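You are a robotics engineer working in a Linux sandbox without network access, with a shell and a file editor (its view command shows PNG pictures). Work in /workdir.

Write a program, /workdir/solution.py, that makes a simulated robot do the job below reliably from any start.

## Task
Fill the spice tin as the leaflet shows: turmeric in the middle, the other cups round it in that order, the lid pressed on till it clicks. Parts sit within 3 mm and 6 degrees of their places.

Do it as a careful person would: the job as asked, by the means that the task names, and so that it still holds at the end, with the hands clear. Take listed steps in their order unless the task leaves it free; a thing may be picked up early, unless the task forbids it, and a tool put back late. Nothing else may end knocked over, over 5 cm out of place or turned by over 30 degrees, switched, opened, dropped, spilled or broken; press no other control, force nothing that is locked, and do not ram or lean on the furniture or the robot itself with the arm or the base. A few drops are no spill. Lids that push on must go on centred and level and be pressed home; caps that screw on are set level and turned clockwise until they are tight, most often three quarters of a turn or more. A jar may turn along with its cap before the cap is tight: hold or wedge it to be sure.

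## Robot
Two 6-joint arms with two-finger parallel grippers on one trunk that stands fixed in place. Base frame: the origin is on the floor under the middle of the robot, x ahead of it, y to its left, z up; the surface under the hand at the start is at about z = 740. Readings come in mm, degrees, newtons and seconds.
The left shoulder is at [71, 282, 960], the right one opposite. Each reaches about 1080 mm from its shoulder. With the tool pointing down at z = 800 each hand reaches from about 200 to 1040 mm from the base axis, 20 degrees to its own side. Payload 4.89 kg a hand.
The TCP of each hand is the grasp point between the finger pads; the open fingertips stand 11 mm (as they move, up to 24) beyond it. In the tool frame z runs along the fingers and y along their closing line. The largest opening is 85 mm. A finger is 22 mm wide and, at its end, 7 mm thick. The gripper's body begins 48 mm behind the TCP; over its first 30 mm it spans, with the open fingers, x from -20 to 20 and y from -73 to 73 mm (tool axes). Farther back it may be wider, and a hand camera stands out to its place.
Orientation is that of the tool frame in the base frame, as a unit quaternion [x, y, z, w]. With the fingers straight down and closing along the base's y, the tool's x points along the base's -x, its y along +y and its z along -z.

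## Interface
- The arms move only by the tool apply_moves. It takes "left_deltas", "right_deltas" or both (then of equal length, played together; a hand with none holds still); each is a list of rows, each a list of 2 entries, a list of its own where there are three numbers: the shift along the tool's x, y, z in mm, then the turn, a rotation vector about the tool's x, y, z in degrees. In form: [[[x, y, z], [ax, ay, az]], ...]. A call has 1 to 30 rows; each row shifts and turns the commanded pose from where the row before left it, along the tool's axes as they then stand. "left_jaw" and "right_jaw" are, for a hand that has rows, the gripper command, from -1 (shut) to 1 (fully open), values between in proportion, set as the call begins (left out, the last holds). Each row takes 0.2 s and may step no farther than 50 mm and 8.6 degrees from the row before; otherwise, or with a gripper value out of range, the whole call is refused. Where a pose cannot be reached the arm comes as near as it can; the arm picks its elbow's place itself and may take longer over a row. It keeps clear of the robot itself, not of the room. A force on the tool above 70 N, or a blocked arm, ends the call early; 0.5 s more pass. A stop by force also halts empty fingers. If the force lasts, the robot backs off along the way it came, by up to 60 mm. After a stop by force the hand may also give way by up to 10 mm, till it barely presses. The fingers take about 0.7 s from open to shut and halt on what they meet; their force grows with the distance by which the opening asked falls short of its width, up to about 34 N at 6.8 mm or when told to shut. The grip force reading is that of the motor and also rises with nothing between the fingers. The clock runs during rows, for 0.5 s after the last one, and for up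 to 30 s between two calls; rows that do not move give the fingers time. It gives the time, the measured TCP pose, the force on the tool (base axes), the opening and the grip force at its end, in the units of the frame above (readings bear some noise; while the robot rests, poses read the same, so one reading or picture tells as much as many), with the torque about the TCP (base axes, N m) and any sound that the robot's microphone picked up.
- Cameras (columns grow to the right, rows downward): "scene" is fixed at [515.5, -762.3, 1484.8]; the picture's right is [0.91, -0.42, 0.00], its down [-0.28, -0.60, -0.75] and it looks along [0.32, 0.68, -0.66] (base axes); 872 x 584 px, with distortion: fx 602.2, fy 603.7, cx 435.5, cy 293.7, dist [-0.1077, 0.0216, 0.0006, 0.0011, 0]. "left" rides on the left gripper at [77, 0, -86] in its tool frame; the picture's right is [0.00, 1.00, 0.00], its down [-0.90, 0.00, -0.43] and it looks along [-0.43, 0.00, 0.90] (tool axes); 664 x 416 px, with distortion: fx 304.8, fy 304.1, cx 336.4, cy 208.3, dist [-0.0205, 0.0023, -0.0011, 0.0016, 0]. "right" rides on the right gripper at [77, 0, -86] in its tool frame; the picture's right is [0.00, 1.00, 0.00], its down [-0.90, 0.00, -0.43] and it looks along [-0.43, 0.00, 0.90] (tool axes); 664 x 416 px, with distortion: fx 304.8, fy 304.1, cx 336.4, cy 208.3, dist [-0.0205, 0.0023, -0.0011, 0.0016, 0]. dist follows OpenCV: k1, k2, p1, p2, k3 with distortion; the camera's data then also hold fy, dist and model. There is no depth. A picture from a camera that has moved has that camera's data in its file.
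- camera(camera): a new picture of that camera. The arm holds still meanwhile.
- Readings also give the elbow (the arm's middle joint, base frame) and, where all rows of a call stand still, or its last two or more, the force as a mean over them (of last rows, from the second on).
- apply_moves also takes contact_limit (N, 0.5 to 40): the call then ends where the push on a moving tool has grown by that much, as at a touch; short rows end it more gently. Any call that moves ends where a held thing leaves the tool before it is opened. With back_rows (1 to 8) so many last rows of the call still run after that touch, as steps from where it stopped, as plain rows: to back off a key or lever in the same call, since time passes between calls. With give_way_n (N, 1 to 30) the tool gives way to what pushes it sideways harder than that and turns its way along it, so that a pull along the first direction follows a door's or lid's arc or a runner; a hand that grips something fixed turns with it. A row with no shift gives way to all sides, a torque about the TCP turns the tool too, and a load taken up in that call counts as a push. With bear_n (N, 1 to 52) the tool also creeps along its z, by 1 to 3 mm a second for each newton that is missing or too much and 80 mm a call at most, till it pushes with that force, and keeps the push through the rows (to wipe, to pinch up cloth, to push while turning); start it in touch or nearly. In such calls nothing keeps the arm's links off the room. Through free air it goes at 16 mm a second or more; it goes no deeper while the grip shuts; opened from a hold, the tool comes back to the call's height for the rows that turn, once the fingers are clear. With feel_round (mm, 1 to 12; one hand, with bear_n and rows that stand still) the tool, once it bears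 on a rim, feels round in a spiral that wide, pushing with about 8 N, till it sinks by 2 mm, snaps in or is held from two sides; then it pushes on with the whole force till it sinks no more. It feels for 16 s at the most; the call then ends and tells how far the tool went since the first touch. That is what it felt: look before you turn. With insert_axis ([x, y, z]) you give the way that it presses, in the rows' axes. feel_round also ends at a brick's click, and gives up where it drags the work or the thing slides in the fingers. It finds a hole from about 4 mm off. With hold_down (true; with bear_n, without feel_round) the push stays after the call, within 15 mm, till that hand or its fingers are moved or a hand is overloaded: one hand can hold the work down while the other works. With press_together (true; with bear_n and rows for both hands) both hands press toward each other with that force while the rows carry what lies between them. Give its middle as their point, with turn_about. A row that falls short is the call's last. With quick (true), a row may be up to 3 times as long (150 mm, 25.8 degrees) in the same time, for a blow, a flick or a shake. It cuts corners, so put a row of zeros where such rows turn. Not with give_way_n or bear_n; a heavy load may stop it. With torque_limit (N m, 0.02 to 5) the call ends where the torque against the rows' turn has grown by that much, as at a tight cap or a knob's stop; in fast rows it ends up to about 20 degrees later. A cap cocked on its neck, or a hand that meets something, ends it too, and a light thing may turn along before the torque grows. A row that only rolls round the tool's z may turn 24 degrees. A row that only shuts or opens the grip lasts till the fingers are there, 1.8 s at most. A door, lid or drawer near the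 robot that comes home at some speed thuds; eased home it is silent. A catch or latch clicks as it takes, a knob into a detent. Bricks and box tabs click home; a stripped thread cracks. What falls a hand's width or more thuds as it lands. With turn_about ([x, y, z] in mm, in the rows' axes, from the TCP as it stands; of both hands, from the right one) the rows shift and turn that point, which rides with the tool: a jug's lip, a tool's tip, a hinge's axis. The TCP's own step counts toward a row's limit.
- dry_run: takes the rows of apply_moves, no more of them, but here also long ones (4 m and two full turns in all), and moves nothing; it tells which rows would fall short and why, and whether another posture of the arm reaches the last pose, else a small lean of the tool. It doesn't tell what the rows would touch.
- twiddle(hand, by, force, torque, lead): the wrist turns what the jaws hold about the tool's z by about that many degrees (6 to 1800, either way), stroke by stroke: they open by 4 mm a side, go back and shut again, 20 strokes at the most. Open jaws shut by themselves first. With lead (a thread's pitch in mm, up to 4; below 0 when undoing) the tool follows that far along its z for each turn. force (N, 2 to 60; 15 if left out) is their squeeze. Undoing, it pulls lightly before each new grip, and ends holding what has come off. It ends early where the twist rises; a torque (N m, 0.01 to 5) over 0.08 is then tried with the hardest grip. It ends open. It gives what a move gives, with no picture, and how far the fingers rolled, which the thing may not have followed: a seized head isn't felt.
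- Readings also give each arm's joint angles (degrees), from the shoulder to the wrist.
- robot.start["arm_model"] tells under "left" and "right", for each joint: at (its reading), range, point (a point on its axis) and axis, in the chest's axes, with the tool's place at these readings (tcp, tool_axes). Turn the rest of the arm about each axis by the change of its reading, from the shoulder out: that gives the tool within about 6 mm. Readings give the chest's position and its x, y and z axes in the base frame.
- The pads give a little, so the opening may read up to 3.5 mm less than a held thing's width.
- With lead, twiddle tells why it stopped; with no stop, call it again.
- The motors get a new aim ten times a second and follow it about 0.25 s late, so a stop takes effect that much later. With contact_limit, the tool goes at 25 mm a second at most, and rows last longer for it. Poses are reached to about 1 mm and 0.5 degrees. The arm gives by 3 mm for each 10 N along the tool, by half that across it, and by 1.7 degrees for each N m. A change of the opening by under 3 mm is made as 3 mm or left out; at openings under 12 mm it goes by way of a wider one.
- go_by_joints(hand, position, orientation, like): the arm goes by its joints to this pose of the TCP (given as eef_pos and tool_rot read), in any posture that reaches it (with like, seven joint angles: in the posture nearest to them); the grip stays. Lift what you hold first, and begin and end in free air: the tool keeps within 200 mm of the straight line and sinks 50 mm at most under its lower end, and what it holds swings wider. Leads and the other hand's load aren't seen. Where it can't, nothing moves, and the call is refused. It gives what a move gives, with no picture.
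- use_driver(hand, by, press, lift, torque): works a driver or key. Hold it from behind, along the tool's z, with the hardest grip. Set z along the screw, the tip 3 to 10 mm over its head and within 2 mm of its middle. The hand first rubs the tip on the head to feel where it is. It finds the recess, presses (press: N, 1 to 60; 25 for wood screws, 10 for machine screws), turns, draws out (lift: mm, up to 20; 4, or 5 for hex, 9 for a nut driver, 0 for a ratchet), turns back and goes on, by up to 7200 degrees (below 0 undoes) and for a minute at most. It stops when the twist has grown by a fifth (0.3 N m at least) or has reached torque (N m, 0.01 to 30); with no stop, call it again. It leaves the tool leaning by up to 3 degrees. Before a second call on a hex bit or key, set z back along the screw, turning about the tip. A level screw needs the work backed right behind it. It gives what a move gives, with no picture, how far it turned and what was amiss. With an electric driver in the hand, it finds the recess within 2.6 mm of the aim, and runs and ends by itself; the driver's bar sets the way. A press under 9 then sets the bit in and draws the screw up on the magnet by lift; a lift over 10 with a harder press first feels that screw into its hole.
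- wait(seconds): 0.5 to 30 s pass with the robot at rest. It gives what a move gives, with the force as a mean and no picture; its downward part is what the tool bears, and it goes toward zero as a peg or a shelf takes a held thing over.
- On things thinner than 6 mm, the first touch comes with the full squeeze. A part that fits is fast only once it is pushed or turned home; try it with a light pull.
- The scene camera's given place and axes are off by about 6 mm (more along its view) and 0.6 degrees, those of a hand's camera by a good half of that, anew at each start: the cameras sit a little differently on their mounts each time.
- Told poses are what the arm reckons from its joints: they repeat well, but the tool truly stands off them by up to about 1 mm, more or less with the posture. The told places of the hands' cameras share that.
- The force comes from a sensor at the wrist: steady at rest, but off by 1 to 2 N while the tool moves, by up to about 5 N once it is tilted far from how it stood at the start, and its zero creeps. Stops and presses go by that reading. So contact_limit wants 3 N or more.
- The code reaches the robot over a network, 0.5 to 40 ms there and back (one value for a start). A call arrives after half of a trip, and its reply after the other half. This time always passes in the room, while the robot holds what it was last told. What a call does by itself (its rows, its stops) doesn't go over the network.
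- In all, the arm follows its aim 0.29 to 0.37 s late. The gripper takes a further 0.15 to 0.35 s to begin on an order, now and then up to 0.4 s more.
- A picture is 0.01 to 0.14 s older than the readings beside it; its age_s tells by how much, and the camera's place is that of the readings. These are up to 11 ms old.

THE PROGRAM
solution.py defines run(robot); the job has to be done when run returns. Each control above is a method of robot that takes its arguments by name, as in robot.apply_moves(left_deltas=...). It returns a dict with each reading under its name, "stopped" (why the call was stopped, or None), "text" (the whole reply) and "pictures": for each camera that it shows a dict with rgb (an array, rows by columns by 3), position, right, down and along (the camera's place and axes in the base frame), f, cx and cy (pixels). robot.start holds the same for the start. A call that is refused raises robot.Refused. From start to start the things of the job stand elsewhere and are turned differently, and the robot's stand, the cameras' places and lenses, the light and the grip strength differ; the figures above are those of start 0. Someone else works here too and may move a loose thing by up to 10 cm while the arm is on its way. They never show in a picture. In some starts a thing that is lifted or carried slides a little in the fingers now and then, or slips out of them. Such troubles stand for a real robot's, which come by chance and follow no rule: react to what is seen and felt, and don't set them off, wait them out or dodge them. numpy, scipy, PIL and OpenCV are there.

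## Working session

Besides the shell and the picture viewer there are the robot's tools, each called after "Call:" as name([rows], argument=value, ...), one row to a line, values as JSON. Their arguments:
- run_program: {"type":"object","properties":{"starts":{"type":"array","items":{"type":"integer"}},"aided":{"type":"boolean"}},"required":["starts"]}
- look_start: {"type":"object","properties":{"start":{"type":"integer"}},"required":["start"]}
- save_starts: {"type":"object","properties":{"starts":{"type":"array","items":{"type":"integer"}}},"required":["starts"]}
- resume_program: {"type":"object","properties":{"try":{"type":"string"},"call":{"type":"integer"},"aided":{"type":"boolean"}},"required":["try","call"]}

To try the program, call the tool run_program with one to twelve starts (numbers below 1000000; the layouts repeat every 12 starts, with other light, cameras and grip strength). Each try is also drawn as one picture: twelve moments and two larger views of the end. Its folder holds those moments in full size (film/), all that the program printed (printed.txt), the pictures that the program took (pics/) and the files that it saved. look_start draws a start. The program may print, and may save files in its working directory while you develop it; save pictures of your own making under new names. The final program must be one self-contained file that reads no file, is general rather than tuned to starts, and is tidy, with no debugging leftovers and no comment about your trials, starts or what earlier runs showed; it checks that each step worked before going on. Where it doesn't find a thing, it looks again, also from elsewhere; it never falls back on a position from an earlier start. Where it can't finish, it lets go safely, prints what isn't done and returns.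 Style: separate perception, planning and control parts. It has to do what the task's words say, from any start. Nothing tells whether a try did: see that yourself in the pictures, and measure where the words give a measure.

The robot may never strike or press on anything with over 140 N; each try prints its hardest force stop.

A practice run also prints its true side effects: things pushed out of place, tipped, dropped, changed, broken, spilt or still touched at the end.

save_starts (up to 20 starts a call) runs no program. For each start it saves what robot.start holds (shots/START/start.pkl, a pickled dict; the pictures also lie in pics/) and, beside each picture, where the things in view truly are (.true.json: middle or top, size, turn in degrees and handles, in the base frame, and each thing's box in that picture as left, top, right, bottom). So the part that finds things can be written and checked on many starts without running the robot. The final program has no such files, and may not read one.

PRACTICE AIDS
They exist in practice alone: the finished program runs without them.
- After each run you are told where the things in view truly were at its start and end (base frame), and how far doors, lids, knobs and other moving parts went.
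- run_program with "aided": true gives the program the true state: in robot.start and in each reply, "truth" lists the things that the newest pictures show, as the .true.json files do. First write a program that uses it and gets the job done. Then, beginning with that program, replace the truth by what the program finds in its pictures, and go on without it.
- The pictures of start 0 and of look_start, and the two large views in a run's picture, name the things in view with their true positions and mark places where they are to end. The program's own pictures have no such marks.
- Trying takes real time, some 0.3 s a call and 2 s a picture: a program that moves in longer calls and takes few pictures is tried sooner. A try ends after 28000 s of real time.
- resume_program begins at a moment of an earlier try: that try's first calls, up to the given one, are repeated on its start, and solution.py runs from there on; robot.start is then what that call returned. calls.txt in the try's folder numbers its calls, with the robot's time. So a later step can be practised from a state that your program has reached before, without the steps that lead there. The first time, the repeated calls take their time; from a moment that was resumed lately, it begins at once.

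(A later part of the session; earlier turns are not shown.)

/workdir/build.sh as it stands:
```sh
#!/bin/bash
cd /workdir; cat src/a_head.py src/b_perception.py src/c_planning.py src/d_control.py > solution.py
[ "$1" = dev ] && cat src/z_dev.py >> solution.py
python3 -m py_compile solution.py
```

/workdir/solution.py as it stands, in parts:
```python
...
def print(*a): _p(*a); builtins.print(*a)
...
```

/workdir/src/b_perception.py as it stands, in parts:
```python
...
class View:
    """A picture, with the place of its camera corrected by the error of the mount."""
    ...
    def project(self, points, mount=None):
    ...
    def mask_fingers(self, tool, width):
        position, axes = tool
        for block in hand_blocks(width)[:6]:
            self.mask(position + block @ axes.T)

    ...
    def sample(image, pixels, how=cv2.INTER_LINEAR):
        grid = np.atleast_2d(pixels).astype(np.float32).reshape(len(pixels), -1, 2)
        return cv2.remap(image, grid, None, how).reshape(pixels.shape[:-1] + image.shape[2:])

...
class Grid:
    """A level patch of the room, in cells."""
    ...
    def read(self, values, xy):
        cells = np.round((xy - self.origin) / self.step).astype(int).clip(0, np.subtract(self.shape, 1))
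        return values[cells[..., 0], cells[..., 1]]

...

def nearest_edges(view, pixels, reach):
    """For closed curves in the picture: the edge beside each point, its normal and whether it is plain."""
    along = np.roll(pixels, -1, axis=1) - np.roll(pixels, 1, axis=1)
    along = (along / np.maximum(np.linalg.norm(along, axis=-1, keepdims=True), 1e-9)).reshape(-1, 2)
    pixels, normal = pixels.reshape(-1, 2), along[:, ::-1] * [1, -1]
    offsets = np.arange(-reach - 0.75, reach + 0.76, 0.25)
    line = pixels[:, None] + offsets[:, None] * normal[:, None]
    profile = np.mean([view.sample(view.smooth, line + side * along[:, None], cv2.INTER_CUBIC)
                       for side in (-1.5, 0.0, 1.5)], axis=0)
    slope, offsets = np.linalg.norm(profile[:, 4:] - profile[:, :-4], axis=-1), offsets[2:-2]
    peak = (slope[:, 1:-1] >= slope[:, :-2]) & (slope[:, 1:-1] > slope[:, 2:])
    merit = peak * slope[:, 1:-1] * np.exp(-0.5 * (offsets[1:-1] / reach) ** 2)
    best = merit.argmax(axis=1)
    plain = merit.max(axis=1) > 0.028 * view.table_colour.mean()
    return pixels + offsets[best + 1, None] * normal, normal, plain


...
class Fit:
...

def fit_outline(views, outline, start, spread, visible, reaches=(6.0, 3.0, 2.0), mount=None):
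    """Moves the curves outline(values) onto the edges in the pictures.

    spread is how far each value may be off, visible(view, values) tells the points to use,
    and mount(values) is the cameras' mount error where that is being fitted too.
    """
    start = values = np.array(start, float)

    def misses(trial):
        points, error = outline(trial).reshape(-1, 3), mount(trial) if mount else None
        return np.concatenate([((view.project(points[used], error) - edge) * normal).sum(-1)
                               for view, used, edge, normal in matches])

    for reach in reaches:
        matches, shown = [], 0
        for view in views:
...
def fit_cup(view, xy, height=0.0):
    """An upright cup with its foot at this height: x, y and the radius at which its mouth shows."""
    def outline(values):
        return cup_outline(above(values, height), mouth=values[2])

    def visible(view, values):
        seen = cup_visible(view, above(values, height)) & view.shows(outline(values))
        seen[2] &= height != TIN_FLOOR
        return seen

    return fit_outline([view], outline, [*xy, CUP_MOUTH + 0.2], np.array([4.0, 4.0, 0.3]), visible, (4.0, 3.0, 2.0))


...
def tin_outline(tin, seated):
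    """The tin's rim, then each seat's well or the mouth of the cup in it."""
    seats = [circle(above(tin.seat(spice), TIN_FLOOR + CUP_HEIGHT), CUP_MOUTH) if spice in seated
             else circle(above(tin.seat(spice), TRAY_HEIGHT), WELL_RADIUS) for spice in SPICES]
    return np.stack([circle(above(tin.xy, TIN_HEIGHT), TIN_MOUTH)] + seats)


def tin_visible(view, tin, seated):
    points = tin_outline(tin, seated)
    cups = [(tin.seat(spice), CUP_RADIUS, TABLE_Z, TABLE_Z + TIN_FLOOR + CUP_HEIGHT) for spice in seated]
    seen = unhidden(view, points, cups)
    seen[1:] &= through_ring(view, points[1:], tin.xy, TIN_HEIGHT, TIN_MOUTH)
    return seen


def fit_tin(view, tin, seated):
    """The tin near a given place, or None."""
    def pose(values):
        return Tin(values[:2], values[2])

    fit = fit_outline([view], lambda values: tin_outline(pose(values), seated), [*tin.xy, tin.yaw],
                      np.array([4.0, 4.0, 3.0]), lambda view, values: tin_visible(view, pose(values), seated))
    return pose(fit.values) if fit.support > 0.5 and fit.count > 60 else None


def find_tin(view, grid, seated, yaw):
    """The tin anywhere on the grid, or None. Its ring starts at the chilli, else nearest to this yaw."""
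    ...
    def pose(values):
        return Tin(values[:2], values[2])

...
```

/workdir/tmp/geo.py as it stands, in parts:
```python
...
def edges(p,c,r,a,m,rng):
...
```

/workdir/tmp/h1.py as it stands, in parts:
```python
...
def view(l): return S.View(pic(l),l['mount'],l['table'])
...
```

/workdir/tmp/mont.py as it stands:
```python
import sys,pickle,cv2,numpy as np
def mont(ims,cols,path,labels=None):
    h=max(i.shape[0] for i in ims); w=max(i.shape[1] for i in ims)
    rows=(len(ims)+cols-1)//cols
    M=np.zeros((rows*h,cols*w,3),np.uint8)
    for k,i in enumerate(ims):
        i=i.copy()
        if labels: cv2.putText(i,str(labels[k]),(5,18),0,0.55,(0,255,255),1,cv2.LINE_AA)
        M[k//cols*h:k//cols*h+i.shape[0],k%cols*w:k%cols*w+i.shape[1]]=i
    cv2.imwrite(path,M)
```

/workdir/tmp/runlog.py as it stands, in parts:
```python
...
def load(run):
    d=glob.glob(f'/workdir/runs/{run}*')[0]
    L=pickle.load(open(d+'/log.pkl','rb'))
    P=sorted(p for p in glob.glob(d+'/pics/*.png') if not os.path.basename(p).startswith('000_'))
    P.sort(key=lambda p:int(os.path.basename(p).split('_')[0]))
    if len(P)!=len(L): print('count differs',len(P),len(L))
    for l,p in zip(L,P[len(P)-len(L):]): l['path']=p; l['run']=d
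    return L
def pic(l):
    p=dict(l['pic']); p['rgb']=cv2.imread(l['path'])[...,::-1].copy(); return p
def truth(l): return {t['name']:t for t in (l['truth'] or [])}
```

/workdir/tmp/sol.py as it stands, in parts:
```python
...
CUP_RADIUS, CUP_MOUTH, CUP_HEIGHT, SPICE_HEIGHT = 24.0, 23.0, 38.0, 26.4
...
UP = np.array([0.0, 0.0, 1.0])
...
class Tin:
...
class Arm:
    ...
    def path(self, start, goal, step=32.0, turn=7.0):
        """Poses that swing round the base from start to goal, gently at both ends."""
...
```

```bash
cd /workdir && cat src/d_control.py && cat src/z_dev.py
```

```text
# ======================================================================================
# Control
# ======================================================================================

STILL = [[0.0, 0.0, 0.0], [0.0, 0.0, 0.0]]
TOUCH, SEATING_PUSH, HARDEST_PRESS = 5.0, 8.0, 45.0  # N
OVERTRAVEL = 8.0  # the arm gives by about this much before a push is felt
# Where a part that doesn't go in is tried: how far from its place as seen, and in which direction.
SEARCH = [(0.0, 0)] * 2 + [(1.3, turn) for turn in (0, 180, 90, 270)] + [(2.6, turn) for turn in range(0, 360, 60)]
TRIES = 8


class Hand:
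    """One arm with its gripper and its camera."""

    def __init__(self, robot, name):
        self.robot, self.name, self.arm = robot, name, Arm(robot.start, name)
        self.read(robot.start)
        position, axes = self.aim = self.tool
        self.pose = Pose.nearest(position, axes)
        picture = robot.start["pictures"][name]
        self.eye = (picture["position"] - position) @ axes, camera_axes(picture) @ axes
        self.mount, self.table_colour = np.zeros(6), None
        self.part = self.hold = None

    def read(self, reading):
        self.reading = reading
        self.tool = (np.array(reading[self.name + "_eef_pos"], float),
                     Rotation.from_quat(reading[self.name + "_tool_rot"]).as_matrix())

    @property
    def width(self):
        return self.reading[self.name + "_grip_width"]

    @property
    def upward_force(self):
        return self.reading[self.name + "_wrist_force"][2]

    @property
    def heard_click(self):
        return any(word in str(self.reading.get("heard", "")) for word in ("snap", "click"))

    def follow(self, poses, rest=0, **options):
        """Steps through the poses; returns whether something stopped the hand on the way."""
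        for first in range(0, len(poses), 26):
            rows, start = [], self.aim
            for self.pose in poses[first:first + 26]:
                position, axes = self.aim
                self.aim = self.pose.position, self.pose.axes
                rows.append([((self.aim[0] - position) @ axes).tolist(), turn_between(axes, self.aim[1]).tolist()])
            self.read(self.robot.apply_moves(**{self.name + "_deltas": rows + [STILL] * rest}, **options))
            if self.reading["stopped"]:
                self.take_up_stop(start)
                break
        self.check_hold()
        return bool(self.reading["stopped"])

    def take_up_stop(self, start):
        """The commanded pose now lies as far along the rows as the tool got."""
        way = self.aim[0] - start[0]
        on_line = start[0] + way * ((self.tool[0] - start[0]) @ way) / max(way @ way, 1e-6)
        straight = np.linalg.norm(turn_between(start[1], self.aim[1])) < 0.5 and distance(on_line, self.tool[0]) < 2.0
        self.aim = (on_line, self.aim[1]) if straight else self.tool
        self.pose = Pose.nearest(*self.aim)

    def check_hold(self):
        if self.part and abs(self.width - self.part.width) > 4.5:
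            name, self.part, self.hold = self.part.name, None, None
            raise Trouble(f"the {name} has left the fingers")

    def line(self, goal, step):
        start = self.pose
        change = goal.position - start.position, wrap(goal.heading - start.heading), goal.tilt - start.tilt
        rows = int(max(np.linalg.norm(change[0]) / step, np.hypot(*change[1:]) / 4.0)) + 1
        return [Pose(start.position + share * change[0], start.heading + share * change[1],
                     start.tilt + share * change[2]) for share in np.arange(1, rows + 1) / rows]

    def in_free_air(self, poses, **options):
        if self.follow(poses, rest=1, **options):
            raise Trouble(f"the {self.name} hand was stopped: {self.reading['stopped']}")

    def shift(self, goal, step=16.0):
        self.in_free_air(self.line(goal, step))

    def lower(self, goal, force=TOUCH, step=5.0):
        """Goes straight to the goal; returns whether the hand met something before it."""
        return self.follow(self.line(goal, step), contact_limit=force)

    def rise(self, height=104.0):
        """Lifts the TCP straight up till it is at least this high over the table."""
        missing = TABLE_Z + height - self.pose.position[2]
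        if missing > 1.0:
            self.shift(self.arm.within_reach(self.pose.raised(missing), 2.0))

    def travel(self, goal, opening=None):
        self.rise()
        jaw = {} if opening is None else {self.name + "_jaw": opening / 42.5 - 1.0}
        self.in_free_air(self.arm.path(self.pose, goal), **jaw)
        self.aim = self.tool

    def park(self):
        if distance(self.pose.position, self.arm.park().position) > 5.0:
            self.travel(self.arm.park())

    def set_opening(self, opening):
        self.part = self.hold = None
        self.follow([self.pose], rest=3, **{self.name + "_jaw": opening / 42.5 - 1.0})

    def look(self):
        """A view from the hand. Its camera's place also gives the tool's, without the readings' noise."""
        picture = self.robot.camera(camera=self.name)["pictures"][self.name]
        axes = camera_axes(picture).T @ self.eye[1]
        self.tool = picture["position"] - axes @ self.eye[0], axes
        view = View(picture, self.mount, self.table_colour)
        view.mask_fingers(self.tool, self.width)
        return view

    def carrying(self, foot, heading):
        """The pose that has the held part upright with its foot at this place."""
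        up = self.hold.axes[:, 2]
        tilt = float(np.degrees(np.arctan2(-up[0], -up[2])))
        return Pose(foot - tool_axes(heading, tilt) @ self.hold.foot, heading, tilt)

    def aligned(self, foot):
        """The same at the present heading, allowing for how far the part stands off its commanded place."""
        error = self.foot - self.hold.in_room(self.aim)[0]
        return self.carrying(foot - error, self.pose.heading)

    @property
    def foot(self):
        return self.hold.in_room(self.tool)[0]


class Job:
    def __init__(self, robot):
        self.robot, self.world = robot, World()
        self.hands = {name: Hand(robot, name) for name in ("left", "right")}
        self.planner = Planner({name: hand.arm for name, hand in self.hands.items()}, self.world)
        self.scene_mount, self.calibrated, self.closed = np.zeros(6), set(), False

    # ---- looking -----------------------------------------------------------------------

    def hand(self, name):
        """This hand, with the other one out of its way."""
        for other in self.hands.values():
            if other.name != name:
                other.park()
        return self.hands[name]

    def scene_view(self):
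        for hand in self.hands.values():
            hand.park()
        return View(self.robot.camera(camera="scene")["pictures"]["scene"], self.scene_mount)

    def views_of_table(self):
        """The scene camera's view, then for as long as more are asked for, the hands' views from above."""
        yield self.scene_view()
        for name, y in (("left", 300.0), ("left", 60.0), ("right", -60.0), ("right", -300.0)):
            for x in (680.0, 930.0):
                hand = self.hand(name)
                hand.travel(self.planner.viewpoint(name, np.array([x, y]), height=260.0), 85.0)
                yield hand.look()

    def survey(self):
        """Finds the tin, the lid and the cups that still stand on the table."""
        world, grid = self.world, Grid(WORK_CENTRE, WORK_HALF, 2.0)
        loose = [spice for spice in SPICES if spice not in world.seated]
        tin, lid, cups = None, None, {}
        for view in self.views_of_table():
            tin = tin or find_tin(view, grid, world.seated, world.tin.yaw if world.tin else 0.0)
            lid = find_lid(view, grid) if lid is None else lid
            if tin:
                cups = {**find_cups(view, grid, loose, tin), **cups}
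            if tin and lid is not None and len(cups) == len(loose):
                break
        if tin is None:
            raise Trouble("the tin isn't in sight")
        if world.tin is None or distance(tin.xy, world.tin.xy) > 4.0 or abs(wrap(tin.yaw - world.tin.yaw)) > 3.0:
            world.tin = tin
        world.lid, world.cups = lid, cups

    def sight_tin(self, view):
        """Updates the tin's place from a hand's view; returns how far it lies from where it was."""
        world, before = self.world, self.world.tin
        tin = (fit_tin(view, before, world.seated)
               or find_tin(view, Grid(before.xy, 230.0, 1.5), world.seated, before.yaw))
        if tin is None:
            raise Trouble("the hand's camera doesn't see the tin")
        world.tin = tin
        return max(distance(tin.seat(spice), before.seat(spice)) for spice in SPICES)

    def calibrate(self, name):
        """Finds how the hand's camera sits on its mount, from views of the tin from three sides."""
        hand, world = self.hand(name), self.world
        views, places = [], []
        hand.mount = np.zeros(6)
        for turn, height in ((0.0, 200.0), (70.0, 110.0), (-70.0, 110.0)):
            hand.travel(self.planner.viewpoint(name, world.tin.xy, turn, height), 85.0)
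            views.append(hand.look())
            if len(views) == 1:
                hand.table_colour = views[0].table_colour
            self.sight_tin(views[-1])
            places.append(world.tin.xy)
        found = fit_mount(views, replace(world.tin, xy=np.mean(places, axis=0)), world.seated)
        if found is None:
            raise Trouble(f"the {name} camera's views of the tin don't agree")
        hand.mount, world.tin = found
        self.calibrated.add(name)

    def align_scene(self):
        """Shifts the scene camera so that it sees the tin where the hands do."""
        view = self.scene_view()
        tin = find_tin(view, Grid(self.world.tin.xy, 150.0, 2.0), self.world.seated, self.world.tin.yaw)
        if tin and distance(tin.xy, self.world.tin.xy) < 35.0:
            self.scene_mount[:3] += view.axes @ np.append(self.world.tin.xy - tin.xy, 0.0)

    def sight_part(self, view, name, near):
        """Updates the things that a hand sees round a place; returns the named one's place or None."""
        world, grid = self.world, Grid(near, 170.0, 1.5)
        cups = find_cups(view, grid, [spice for spice in SPICES if spice not in world.seated], world.tin)
        world.cups.update(cups)
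        if name != "lid":
            return cups.get(name)
        lid = find_lid(view, Grid(near, 230.0, 1.5))
        world.lid = world.lid if lid is None else lid
        return lid

    def sight_held(self, hand):
        """A view past the held part, whose seat in the fingers is measured anew."""
        view = hand.look()
        hold = (fit_held_cup if hand.part is CUP else fit_held_lid)(view, hand.tool, hand.hold)
        if hold is not None:
            hand.hold = hold
        (view.mask_cup if hand.part is CUP else view.mask_lid)(*hand.hold.in_room(hand.tool))
        return view

    # ---- handling ----------------------------------------------------------------------

    def pick(self, hand, part, name, xy, transfer):
        grip, heading = transfer.grip, transfer.pick_heading
        hand.travel(grip.pose(part, above(xy, CARRY), heading), part.opening)
        seen = self.sight_part(hand.look(), name, xy)
        if seen is None or distance(seen, xy) > 20.0:
            raise Trouble(f"the {name} isn't where it was")
        pose = grip.pose(part, above(seen, 0.0), heading)
        if self.planner.gap(pose, part.opening, name) < 1.0:
            raise Trouble(f"something stands too close to the {name}")
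        hand.shift(hand.arm.within_reach(pose.raised(CARRY - 20.0), 2.0))
        if hand.lower(pose):
            raise Trouble(f"the fingers met something over the {name}")
        hand.set_opening(0.0)
        if abs(hand.width - part.width) > 3.5:
            raise Trouble(f"the fingers didn't close on the {name}")
        hand.hold, hand.part = self.first_hold(hand, part, name, seen), part
        hand.shift(hand.arm.within_reach(pose.raised(CARRY), 2.0))

    def first_hold(self, hand, part, name, xy):
        """How the part sits in the fingers while it still stands on the table."""
        view = hand.look()
        position, axes = hand.tool
        if part is CUP:
            view.clear[:] = 1
        fit = (fit_cup if part is CUP else fit_lid)(view, xy)
        if fit.support < 0.5:
            raise Trouble(f"what the fingers hold doesn't look like the {name}")
        return Hold((above(fit.values, 0.0) - position) @ axes, axes.T, *fit.values[2:])

    def set_down(self, hand, xy, heading):
        """Stands the held part on the table and lets go."""
        part = hand.part
        hand.travel(hand.carrying(above(xy, CARRY), heading))
        self.sight_held(hand)
        hand.lower(hand.carrying(above(xy, -OVERTRAVEL), heading))
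        if hand.foot[2] > TABLE_Z + 4.0:
            raise Trouble(f"the {part.name} didn't come to stand on the table")
        hand.set_opening(part.opening)
        hand.rise()

    def over_tin(self, hand, name, grip, heading):
        """Carries the part over its place, following the tin if that has moved."""
        for _ in range(3):
            hand.travel(hand.carrying(above(self.target(name), CARRY), heading))
            if self.sight_tin(self.sight_held(hand)) < 6.0:
                return
            cost, heading = self.planner.best_heading(hand.part, name, grip, self.target(name), True)
            if np.isinf(cost):
                break
        raise Trouble(f"the tin has moved away from the {name}")

    def target(self, name):
        tin = self.world.tin
        return above(tin.xy, LID_SEAT) if name == "lid" else above(tin.seat(name), TIN_FLOOR)

    def let_in(self, hand, name, entry, play):
        """Lowers the held part into its place, whose mouth is at the height entry."""
        heading, hover = hand.pose.heading, entry + 4.0
        hand.shift(hand.aligned(above(self.target(name), CARRY - 4.0)))
        if hand.lower(hand.pose.raised(hover - CARRY + 4.0)):
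            raise Trouble(f"the {name} met something over its place")
        for reach, turn in SEARCH:
            if self.sight_tin(self.sight_held(hand)) > 6.0:
                raise Trouble(f"the tin has moved under the {name}")
            goal = self.target(name)
            hand.shift(hand.aligned(above(goal[:2] + reach * unit(heading + turn), hover)))
            hand.lower(hand.pose.raised(goal[2] - OVERTRAVEL - hand.foot[2]), SEATING_PUSH, 2.0)
            if hand.foot[2] < goal[2] + play:
                return
            hand.shift(hand.pose.raised(TABLE_Z + hover - hand.foot[2]), 5.0)
        raise Trouble(f"the {name} doesn't go into its place")

    def seat_cup(self, hand, spice, transfer):
        self.over_tin(hand, spice, transfer.grip, transfer.place_heading)
        self.let_in(hand, spice, TRAY_HEIGHT, 7.5)
        hand.set_opening(CUP_RELEASE)
        hand.shift(hand.pose.raised(22.0), 6.0)
        hand.rise()
        self.world.cups.pop(spice, None)
        self.world.seated.append(spice)
        view = hand.look()
        self.sight_tin(view)
        if not seen_seated(view, self.world.tin, [spice]):
            self.world.seated.remove(spice)
            raise Trouble(f"the {spice} doesn't show in its seat")

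    def close_lid(self, hand, transfer):
        self.over_tin(hand, "lid", transfer.grip, transfer.place_heading)
        self.let_in(hand, "lid", TIN_HEIGHT, 3.5)
        self.press(hand)
        hand.set_opening(LID_OPENING)
        hand.rise(150.0)

    def press(self, hand):
        """Presses straight down in small steps till the lid clicks."""
        resting = hand.upward_force
        for _ in range(25):
            hand.follow([hand.pose.raised(-1.5)], rest=1)
            if hand.heard_click:
                self.closed = True
                hand.follow([hand.pose.raised(-1.5)], rest=1)
            if self.closed or hand.upward_force - resting > HARDEST_PRESS:
                break
        hand.follow(hand.line(hand.pose.raised(hand.tool[0][2] - hand.pose.position[2] - 1.0), 4.0))
        if not self.closed:
            raise Trouble("the lid doesn't click")

    def bring(self, name):
        """One carry of a cup or the lid: to its place, or first to where it can be taken better."""
        part, xy = (LID, self.world.lid) if name == "lid" else (CUP, self.world.cups.get(name))
        if xy is None:
            raise Trouble(f"the {name} isn't in sight")
        transfer = self.planner.transfer(part, name, above(xy, 0.0), self.target(name))
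        if transfer.grip.hand not in self.calibrated:
            self.calibrate(transfer.grip.hand)
        hand = self.hand(transfer.grip.hand)
        self.pick(hand, part, name, xy, transfer)
        try:
            if transfer.rest is not None:
                self.set_down(hand, transfer.rest, transfer.place_heading)
            elif part is CUP:
                self.seat_cup(hand, name, transfer)
            else:
                self.close_lid(hand, transfer)
        except Trouble:
            if hand.part and not self.closed:
                self.set_down(hand, xy, transfer.pick_heading)
            raise

    def let_go(self):
        for hand in self.hands.values():
            if hand.part or hand.width < CUP_RELEASE - 2.0:
                hand.set_opening(CUP_RELEASE)
            hand.rise(130.0)

    def done(self, name):
        return self.closed if name == "lid" else name in self.world.seated

    def attempt(self, what, step, done):
        for _ in range(TRIES):
            try:
                step()
            except Trouble as trouble:
                print(f"{what}: {trouble}")
                self.let_go()
            if done():
                return
        raise Trouble(f"gave up on the {what}")

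    def prepare(self):
        self.survey()
        self.calibrate(max(self.hands, key=lambda name: -distance(self.hands[name].arm.base[:2], self.world.tin.xy)))
        self.align_scene()

    def carry_out(self):
        self.attempt("survey", self.prepare, lambda: bool(self.calibrated))
        for name in SPICES + ("lid",):
            def step():
                self.survey()
                self.bring(name)

            self.attempt(name, step, lambda: self.done(name))


def run(robot):
    job = Job(robot)
    try:
        job.carry_out()
    except (Trouble, robot.Refused) as trouble:
        print(trouble)
        job.let_go()
    for hand in job.hands.values():
        hand.park()
    missing = [name for name in SPICES + ("lid",) if not job.done(name)]
    print("Not done: " + ", ".join(missing) if missing else "The tin is filled and its lid has clicked.")


# ---- development logging ----
import pickle, time, sys, copy, traceback
np.set_printoptions(precision=2, suppress=True, linewidth=200)
import builtins
_F=open('dev.txt','w')
def _p(*a): builtins.print(*a,file=_F,flush=True)
def print(*a): _p(*a); builtins.print(*a)
_LOG=[]; _ST={'n':0,'job':None,'truth':{}}
class _R:
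    def __init__(s,r): s._r=r; s.start=r.start; s.Refused=r.Refused
    def __getattr__(s,k):
        f=getattr(s._r,k)
        def g(**kw):
            out=f(**kw); _ST['n']+=1
            for t in out.get('truth',[]) or []: _ST['truth'][t['name']]=t
            if k=='camera':
                j=_ST['job']; c=kw['camera']; p={a:b for a,b in out['pictures'][c].items() if a!='rgb'}
                h=j.hands.get(c)
                _LOG.append(dict(n=_ST['n'],cam=c,pic=p,who=[f.name for f in traceback.extract_stack()[-5:-1]],world=_plain(j.world),truth=out.get('truth'),
                    tool=h and h.tool,width=h and h.width,mount=(h.mount if h else j.scene_mount).copy(),table=h and h.table_colour,hold=h and h.hold and (h.hold.foot,h.hold.axes,h.hold.mouth),part=h and h.part and h.part.name))
            elif k=='apply_moves':
                h='left' if 'left_deltas' in kw else 'right'
                extra=[l for l in out['text'].split('\n') if not l.startswith(('left_','right_','time_s','chest','left joints','right joints'))]
                extra=[e[:22]+e[29:75] if 'changed by as much' in e else e for e in extra]
                if extra: _p(f"   #{_ST['n']} {h} {out[h+'_eef_pos']} F{out[h+'_wrist_force']} w{out[h+'_grip_width']} {extra}")
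            return out
        return g
def _plain(w): return dict(tin=w.tin and (w.tin.xy,w.tin.yaw),lid=w.lid,cups=dict(w.cups),seated=list(w.seated))
def _T(n):
    t=_ST['truth'].get(n); return t and (t['centre'],t['tilt'],t['yaw'])
_fo=fit_outline
def fit_outline(*a,**k):
    r=_fo(*a,**k); who=sys._getframe(1).f_code.co_name; up=sys._getframe(2).f_code.co_name
    if up not in('find_cups','<dictcomp>') and a[0][0].rgb.shape[1]<700: _p(f"   #{_ST['n']} {who} {r.values} d{(r.values-np.array(a[2]))[:3]} sup {r.support:.2f}/{r.count}", _T('spice tin') or '' if who in('fit_tin','fit_mount') else '')
    return r
_tr=Planner.transfer
def _transfer(s,part,name,a,b):
    t=_tr(s,part,name,a,b); _p(f"#{_ST['n']} PLAN {name} {a[:2]} {t}"); return t
Planner.transfer=_transfer
_lo=Hand.lower
def _lower(s,goal,force=TOUCH,step=5.0):
    r=_lo(s,goal,force,step)
    if s.hold and force>TOUCH: _p(f"   #{_ST['n']} lowered foot {s.foot} met {r} seats {_ST['job'].world.tin}")
    return r
Hand.lower=_lower
_init=Job.__init__
def _i(s,r): _init(s,r); _ST['job']=s
Job.__init__=_i
_run=run
def run(robot):
    try: _run(_R(robot))
    finally: pickle.dump(_LOG,open('log.pkl','wb'))
```

```bash
cd /workdir; echo ----; cat tmp/runlog.py; echo ----; cat tmp/h3.py; echo ----; cat tmp/sum.py; ls runs | tail -40; nproc
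```

```text
----
import pickle,glob,os,sys,json,numpy as np,cv2
sys.path.insert(0,'/workdir'); sys.path.insert(0,'/workdir/tmp')
from mont import mont
def load(run):
    d=glob.glob(f'/workdir/runs/{run}*')[0]
    L=pickle.load(open(d+'/log.pkl','rb'))
    P=sorted(p for p in glob.glob(d+'/pics/*.png') if not os.path.basename(p).startswith('000_'))
    P.sort(key=lambda p:int(os.path.basename(p).split('_')[0]))
    if len(P)!=len(L): print('count differs',len(P),len(L))
    for l,p in zip(L,P[len(P)-len(L):]): l['path']=p; l['run']=d
    return L
def pic(l):
    p=dict(l['pic']); p['rgb']=cv2.imread(l['path'])[...,::-1].copy(); return p
def truth(l): return {t['name']:t for t in (l['truth'] or [])}
----
# replay held fits
import sys; sys.path.insert(0,'/workdir/tmp')
from runlog import *
import sol as S
np.set_printoptions(precision=2,suppress=True,linewidth=200)
L=load(sys.argv[1]); eye={}
fo=S.fit_outline; last=[None]
def f2(*a,**k): last[0]=fo(*a,**k); return last[0]
S.fit_outline=f2
k=0
for i,l in enumerate(L):
    if l['tool'] is None: continue
    c=l['cam']; C=S.camera_axes(l['pic'])
    if c not in eye: eye[c]=((l['pic']['position']-l['tool'][0])@l['tool'][1],C@l['tool'][1])
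    ax=C.T@eye[c][1]; tool=(l['pic']['position']-ax@eye[c][0],ax)
    if l['who'][-2]=='first_hold':
        v=S.View(pic(l),l['mount'],l['table']); tip=tool[0]+ax[:,2]*14
        t=min([t for t in l['truth'] if t['name']!='spice tin'],key=lambda t:np.hypot(*(np.array(t['centre'][:2])-tip[:2])))
        cup='cup' in t['name']
        if not cup: v.mask_fingers(tool,l['width'])
        f=(S.fit_cup if cup else S.fit_lid)(v,np.array(t['centre'][:2],float))
        hold=S.Hold((S.above(f.values,0)-tool[0])@ax,ax.T,*f.values[2:]); h0=hold; k=0
        print(i,t['name'],f.values,round(f.support,2))
    elif l['who'][-2]=='sight_held' and k<3:
        v=S.View(pic(l),l['mount'],l['table']); v.mask_fingers(tool,l['width']); k+=1
        h=(S.fit_held_cup if cup else S.fit_held_lid)(v,tool,h0)
        print('   ',i,last[0].values,round(last[0].support,2),'foot',h and h.foot-h0.foot)
----
import sys,glob,re,os
for d in sorted(glob.glob(f'/workdir/runs/{sys.argv[1]}*'),key=lambda d:int(d.split('start')[-1])):
    f=d+'/dev.txt' if os.path.exists(d+'/dev.txt') else d+'/printed.txt'
    out=[]
    for l in open(f):
        m=re.search(r"PLAN (\w+).*hand='(\w)\w+', tilt=([-\d.]+), depth=([\d.]+).*rest=(.*)\)",l)
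        if m: out.append(f"{m[1][:3]}:{m[2]}{float(m[3]):+.0f}/{float(m[4]):.0f}"+('' if m[5].startswith('None') else 'R'))
        m=re.search(r"lowered foot \[.* ([\d.]+) *\] met",l)
        if m and not(742<float(m[1])<747 or 778<float(m[1])<781.5): out.append(f"<{float(m[1]):.0f}>")
        if re.match(r"[a-zN]",l): out.append('['+l.strip()+']')
    print(d.split('/')[-1],' '.join(out))
002_start2
003_start1
004_start1
005_start1
006_start1
007_start0
007_start2
007_start3
007_start4
007_start5
007_start6
008_start1
008_start10
008_start11
008_start7
008_start8
008_start9
2
```

View /workdir/start0/pics/000_scene.png

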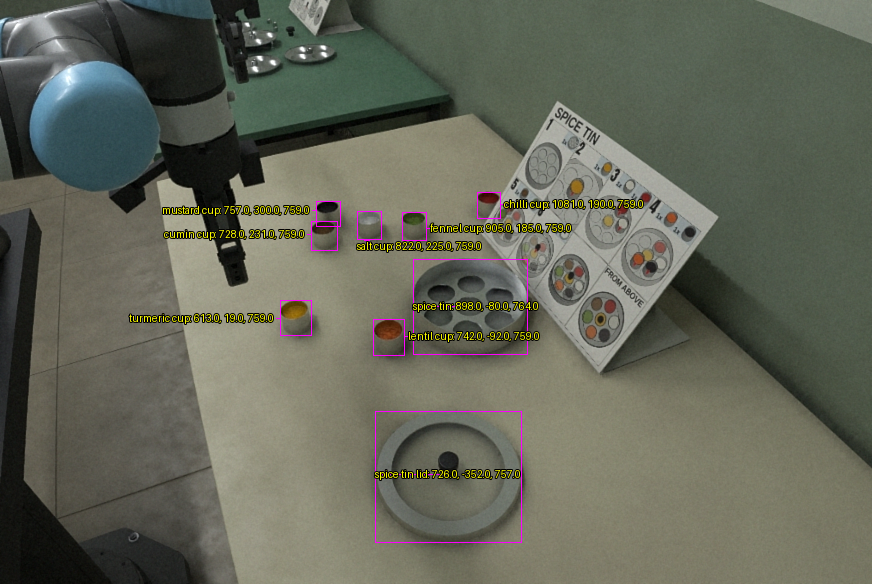

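```bash
cd /workdir && cp -r src src_v2 && python3 - <<'EOF'
import re
p='src/b_perception.py'; s=open(p).read()

s=s.replace('''def nearest_edges(view, pixels, reach):
    """For closed curves in the picture: the edge beside each point, its normal and whether it is plain."""
    along = np.roll(pixels, -1, axis=1) - np.roll(pixels, 1, axis=1)
    along = (along / np.maximum(np.linalg.norm(along, axis=-1, keepdims=True), 1e-9)).reshape(-1, 2)
    pixels, normal = pixels.reshape(-1, 2), along[:, ::-1] * [1, -1]
''','''def normals(pixels):
    """The unit normals of closed curves in the picture."""
    along = np.roll(pixels, -1, axis=-2) - np.roll(pixels, 1, axis=-2)
    return along[..., ::-1] * [1, -1] / np.maximum(np.linalg.norm(along, axis=-1, keepdims=True), 1e-9)


def best_guess(view, outline, guesses, seen):
    """Of several guesses at the values, the one whose curves outline(values) run most along edges."""
    guesses = np.array(list(guesses), float)
    pixels = view.project(np.stack([outline(values) for values in guesses]))
    across = normals(pixels)
    step = np.linalg.norm(view.sample(view.smooth, pixels + across) - view.sample(view.smooth, pixels - across), axis=-1)
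    return guesses[(step / (step + 0.1 * view.table_colour.mean()))[:, seen].sum(axis=1).argmax()]


def nearest_edges(view, pixels, reach):
    """For closed curves in the picture: the edge beside each point, its normal and whether it is plain."""
    pixels, normal = pixels.reshape(-1, 2), normals(pixels).reshape(-1, 2)
    along = normal[:, ::-1] * [-1, 1]
''')

s=s.replace('''def fit_outline(views, outline, start, spread, visible, reaches=(6.0, 3.0, 2.0), mount=None):
    """Moves the curves outline(values) onto the edges in the pictures.

    spread is how far each value may be off, visible(view, values) tells the points to use,
    and mount(values) is the cameras' mount error where that is being fitted too.
    """
    start = values = np.array(start, float)
''','''def fit_outline(views, outline, start, spread, visible, reaches=(6.0, 3.0, 2.0), mount=None):
    """Moves the curves outline(values) onto the edges in the pictures.

    spread is how far each value may be off, visible(view, values) tells the points to use,
    and mount(values) is the cameras' mount error where that is being fitted too.
    """
    start = values = np.array(start, float)
''')

s=s.replace('''    return fit_outline([view], outline, [*xy, CUP_MOUTH + 0.2], np.array([4.0, 4.0, 0.3]), visible, (4.0, 3.0, 2.0))
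''','''    shifts = np.arange(-6.0, 6.1, 0.75)
    guesses = itertools.product(xy[0] + shifts, xy[1] + shifts, [CUP_MOUTH + 0.2])
    start = best_guess(view, outline, guesses, visible(view, [*xy, CUP_MOUTH]))
    return fit_outline([view], outline, start, np.array([4.0, 4.0, 0.3]), visible, (3.0, 2.0, 2.0))
''')

s=s.replace('''    fit = fit_outline([view], lambda values: tin_outline(pose(values), seated), [*tin.xy, tin.yaw],
                      np.array([4.0, 4.0, 3.0]), lambda view, values: tin_visible(view, pose(values), seated))
''','''    fit = fit_outline([view], lambda values: tin_outline(pose(values), seated) + values[3] * UP, [*tin.xy, tin.yaw, 0.0],
                      np.array([4.0, 4.0, 3.0, 0.01 if view.mount.any() else 5.0]),
                      lambda view, values: tin_visible(view, pose(values), seated))
''')
open(p,'w').write(s)
EOF
./build.sh && cp solution.py tmp/sol.py
cat > tmp/k1.py <<'EOF'
# calibration replay with extra synthetic mount errors
import sys; sys.path.insert(0,'/workdir/tmp')
from runlog import *
import sol as S
np.set_printoptions(precision=2,suppress=True,linewidth=200)
fo=S.fit_outline; last=[None]
def f2(*a,**k): last[0]=fo(*a,**k); return last[0]
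S.fit_outline=f2
for run in sys.argv[1:]:
    L=load(run); C=[l for l in L if 'calibrate' in l['who']]
    print(run,len(C))
    for l in C[:6]:
        v=S.View(pic(l),np.zeros(6),l['table']); v.mask_fingers(l['tool'],l['width'])
        w=l['world']; t0=S.Tin(*w['tin'])
        t=S.fit_tin(v,t0,w['seated']); a=last[0]
        t2=S.find_tin(v,S.Grid(t0.xy,230,1.5),w['seated'],t0.yaw); b=last[0]
        print('  ',l['n'],l['cam'],a.values,round(a.support,2),'|',b.values,round(b.support,2),truth(l).get('spice tin',{}).get('centre'))
EOF
python3 tmp/k1.py 008_start7 008_start9 008_start1/ 008_start8 2>&1 | head -60
```

```text
008_start7 19
   5 left [876.38  16.18  -2.42  -0.94] 0.49 | [877.16  19.42  -2.37  -0.46] 1.0 [874.0, 20.0, 764.0]
   7 left [875.43  22.9   -2.43  -1.04] 0.99 | [875.43  22.92  -2.42  -1.05] 0.99 [874.0, 20.0, 764.0]
   9 left [874.04  17.85  -2.34  -0.64] 0.95 | [874.04  17.83  -2.34  -0.66] 0.96 [874.0, 20.0, 764.0]
   137 right [872.84  18.11  -2.31   4.04] 0.92 | [872.85  18.1   -2.32   4.02] 0.92 [874.0, 20.0, 764.0]
   139 right [875.41  19.75  -2.34   4.97] 0.82 | [875.42  19.74  -2.36   5.01] 0.81 [874.0, 20.0, 764.0]
   145 right [872.75  18.06  -2.35   3.94] 0.9 | [872.75  18.06  -2.35   3.94] 0.9 [874.0, 20.0, 764.0]
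008_start9 17
   5 left [651.49 112.94 -11.21   6.03] 0.37 | [660.8  108.65 -10.91  -6.09] 1.0 [661.0, 106.0, 764.0]
   7 left [658.19 108.85 -10.95  -5.98] 0.99 | [658.18 108.85 -10.94  -5.97] 0.99 [661.0, 106.0, 764.0]
   12 left [651.06 113.4  -11.13   7.36] 0.35 | [661.11 108.88 -10.92  -6.37] 1.0 [661.0, 106.0, 764.0]
   14 left [658.28 108.97 -10.93  -5.89] 0.99 | [658.28 108.98 -10.93  -5.9 ] 0.99 [661.0, 106.0, 764.0]
   19 left [651.01 113.58 -11.19   7.44] 0.37 | [660.88 108.71 -10.9   -6.09] 1.0 [661.0, 106.0, 764.0]
   21 left [658.21 108.99 -10.94  -6.14] 0.98 | [658.21 108.98 -10.94  -6.15] 0.98 [661.0, 106.0, 764.0]
Traceback (most recent call last):
  File "/workdir/tmp/k1.py", line 10, in <module>
    L=load(run); C=[l for l in L if 'calibrate' in l['who']]
  File "/workdir/tmp/runlog.py", line 6, in load
    L=pickle.load(open(d+'/log.pkl','rb'))
                  ~~~~^^^^^^^^^^^^^^^^^^^
FileNotFoundError: [Errno 2] No such file or directory: '/workdir/runs/008_start1/film/log.pkl'
```

```bash
cd /workdir && sed -i "s#d=glob.glob(f'/workdir/runs/{run}\*')\[0\]#d='/workdir/runs/'+run#" tmp/runlog.py && grep -h "fit_tin" runs/00[78]*/dev.txt | sed -E 's/.*sup ([0-9.]+)\/([0-9]+).*/\1 \2/' | python3 -c "
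import sys,numpy as np
a=np.array([l.split() for l in sys.stdin],float); print(len(a)); print(np.histogram(a[:,0],np.arange(0,1.06,.05))); print(np.percentile(a[:,1],[0,1,5,25,50]))
"; grep -h "fit_tin" runs/00[78]*/dev.txt | grep -E "sup 0\.[4567]" | cut -c1-150 | head -40; grep -h "fit_held" runs/00[78]*/dev.txt | sed -E 's/.*sup ([0-9.]+)\/([0-9]+).*/\1 \2/' | python3 -c "
import sys,numpy as np
a=np.array([l.split() for l in sys.stdin],float); print(len(a)); print(np.histogram(a[:,0],np.arange(0,1.06,.05))); print(np.percentile(a[:,1],[0,1,5,25,50]))
"
```

```text
219
(array([ 0,  0,  0,  0,  0,  2,  4,  2,  9, 34,  4,  4,  5, 12, 21, 22, 41,
       21, 27,  7,  4]), array([0.  , 0.05, 0.1 , 0.15, 0.2 , 0.25, 0.3 , 0.35, 0.4 , 0.45, 0.5 ,
       0.55, 0.6 , 0.65, 0.7 , 0.75, 0.8 , 0.85, 0.9 , 0.95, 1.  , 1.05]))
[ 87.   147.06 182.6  252.   288.  ]
   #5 fit_tin [793.32  -1.64   1.97] d[ 2.74 -0.86 -0.49] sup 0.41/236 ([801.0, 5.0, 764.0], 0, -88.0)
   #7 fit_tin [806.02   4.61   2.11] d[-0.06 -0.35 -0.22] sup 0.40/219 ([801.0, 5.0, 764.0], 0, -88.0)
   #114 fit_tin [800.19   4.39   2.64] d[0.04 0.39 0.19] sup 0.76/267 ([801.0, 5.0, 764.0], 0, -88.0)
   #189 fit_tin [800.13   4.03   2.36] d[-0.05 -0.03 -0.07] sup 0.74/244 ([801.0, 5.0, 764.0], 0, -88.0)
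   #9 fit_tin [831.58 118.7    0.66] d[-0.24  0.6  -0.12] sup 0.73/378 ([839.0, 113.0, 764.0], 0, -89.0)
   #96 fit_tin [838.5  112.94   0.8 ] d[-0.15 -0.2   0.09] sup 0.77/289 ([839.0, 113.0, 764.0], 0, -89.0)
   #100 fit_tin [838.58 113.11   0.76] d[ 0.08  0.17 -0.04] sup 0.79/277 ([839.0, 113.0, 764.0], 0, -89.0)
   #108 fit_tin [838.56 113.08   0.72] d[ 0.07 -0.09  0.01] sup 0.78/257 ([839.0, 113.0, 764.0], 0, -89.0)
   #124 fit_tin [836.78 110.52   1.22] d[-1.78 -2.    0.47] sup 0.71/220 ([837.0, 110.0, 764.0], 0, -89.0)
   #165 fit_tin [835.3  107.93   1.78] d[0.27 0.39 0.13] sup 0.79/303 ([835.0, 107.0, 764.0], 0, -88.0)
   #185 fit_tin [834.84 107.96   1.12] d[-0.03  0.29 -0.38] sup 0.73/161 ([835.0, 107.0, 764.0], 0, -88.0)
   #245 fit_tin [837.31 108.87   1.43] d[2.03 1.17 0.24] sup 0.79/453 ([835.0, 107.0, 764.0], 0, -88.0)
   #247 fit_tin [836.34 109.14   1.28] d[-0.97  0.27 -0.14] sup 0.62/333 ([835.0, 107.0, 764.0], 0, -88.0)
   #249 fit_tin [837.36 106.65   1.33] d[ 1.02 -2.5   0.05] sup 0.51/274 ([835.0, 107.0, 764.0], 0, -88.0)
   #272 fit_tin [836.36 107.6    1.49] d[0.29 0.01 0.1 ] sup 0.73/218 ([835.0, 107.0, 764.0], 0, -88.0)
   #7 fit_tin [750.19 -50.97   3.77] d[-1.19 -4.12 -0.04] sup 0.60/330 ([754.0, -51.0, 764.0], 0, -86.0)
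   #9 fit_tin [757.19 -46.86   3.65] d[-0.5  -0.39 -0.11] sup 0.63/346 ([754.0, -51.0, 764.0], 0, -86.0)
   #14 fit_tin [752.89 -52.42   3.27] d[-1.45 -2.07 -0.39] sup 0.64/367 ([754.0, -51.0, 764.0], 0, -86.0)
   #16 fit_tin [755.06 -52.17   3.43] d[2.17 0.25 0.16] sup 0.56/311 ([754.0, -51.0, 764.0], 0, -86.0)
   #18 fit_tin [754.07 -50.4    3.37] d[-0.99  1.77 -0.07] sup 0.52/281 ([754.0, -51.0, 764.0], 0, -86.0)
   #101 fit_tin [755.09 -49.72   3.4 ] d[ 0.76  0.04 -0.04] sup 0.73/228 ([754.0, -51.0, 764.0], 0, -86.0)
   #107 fit_tin [754.76 -49.71   3.47] d[-0.33  0.01  0.07] sup 0.77/329 ([754.0, -51.0, 764.0], 0, -86.0)
   #119 fit_tin [754.72 -50.06   3.36] d[-0.04 -0.35 -0.12] sup 0.72/283 ([754.0, -51.0, 764.0], 0, -86.0)
   #122 fit_tin [754.46 -49.79   3.29] d[-0.26  0.27 -0.07] sup 0.68/214 ([754.0, -51.0, 764.0], 0, -86.0)
   #186 fit_tin [754.16 -49.96   3.04] d[-0.33  0.11  0.01] sup 0.72/314 ([754.0, -51.0, 764.0], 0, -86.0)
   #5 fit_tin [876.01  16.13  -2.41] d[ 1.42  4.6  -0.34] sup 0.49/285 ([874.0, 20.0, 764.0], 0, -92.0)
   #44 fit_tin [873.43  20.94  -2.42] d[-0.44 -0.13  0.05] sup 0.66/202 ([874.0, 20.0, 764.0], 0, -92.0)
   #50 fit_tin [873.88  21.03  -2.38] d[0.44 0.08 0.04] sup 0.74/295 ([874.0, 20.0, 764.0], 0, -92.0)
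   #62 fit_tin [873.4   21.25  -1.83] d[-0.48  0.23  0.54] sup 0.78/261 ([874.0, 20.0, 764.0], 0, -92.0)
   #65 fit_tin [873.37  21.93  -2.47] d[-0.03  0.67 -0.64] sup 0.59/170 ([874.0, 20.0, 764.0], 0, -92.0)
   #71 fit_tin [873.29  20.96  -1.94] d[-0.08 -0.97  0.54] sup 0.73/274 ([874.0, 20.0, 764.0], 0, -92.0)
   #83 fit_tin [873.86  20.98  -2.25] d[ 0.58  0.03 -0.31] sup 0.79/338 ([874.0, 20.0, 764.0], 0, -92.0)
   #86 fit_tin [874.03  21.14  -2.34] d[ 0.16  0.16 -0.09] sup 0.71/262 ([874.0, 20.0, 764.0], 0, -92.0)
   #127 fit_tin [873.13  19.92  -2.7 ] d[ 0.46 -0.56  0.1 ] sup 0.77/274 ([874.0, 20.0, 764.0], 0, -92.0)
   #133 fit_tin [872.97  20.36  -2.48] d[-0.16  0.44  0.22] sup 0.77/357 ([874.0, 20.0, 764.0], 0, -92.0)
   #137 fit_tin [874.17  19.36  -2.48] d[ 1.2  -0.99 -0.  ] sup 0.72/412 ([874.0, 20.0, 764.0], 0, -92.0)
   #139 fit_tin [875.1   21.85  -2.71] d[ 0.93  2.49 -0.23] sup 0.45/241 ([874.0, 20.0, 764.0], 0, -92.0)
   #139 fit_tin [875.66  22.58  -2.42] d[-0.01  0.21  0.06] sup 0.47/251 ([874.0, 20.0, 764.0], 0, -92.0)
   #145 fit_tin [874.11  19.3   -2.53] d[-0.06 -0.06 -0.05] sup 0.74/421 ([874.0, 20.0, 764.0], 0, -92.0)
   #147 fit_tin [874.89  21.52  -2.98] d[ 0.78  2.22 -0.45] sup 0.44/233 ([874.0, 20.0, 764.0], 0, -92.0)
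90
(array([ 0,  0,  0,  0,  0,  0,  1,  1,  3,  4,  2,  1,  0,  3,  1, 10, 12,
        9, 28, 15,  0]), array([0.  , 0.05, 0.1 , 0.15, 0.2 , 0.25, 0.3 , 0.35, 0.4 , 0.45, 0.5 ,
       0.55, 0.6 , 0.65, 0.7 , 0.75, 0.8 , 0.85, 0.9 , 0.95, 1.  , 1.05]))
[ 36.    45.79  53.9   92.25 106.  ]
```

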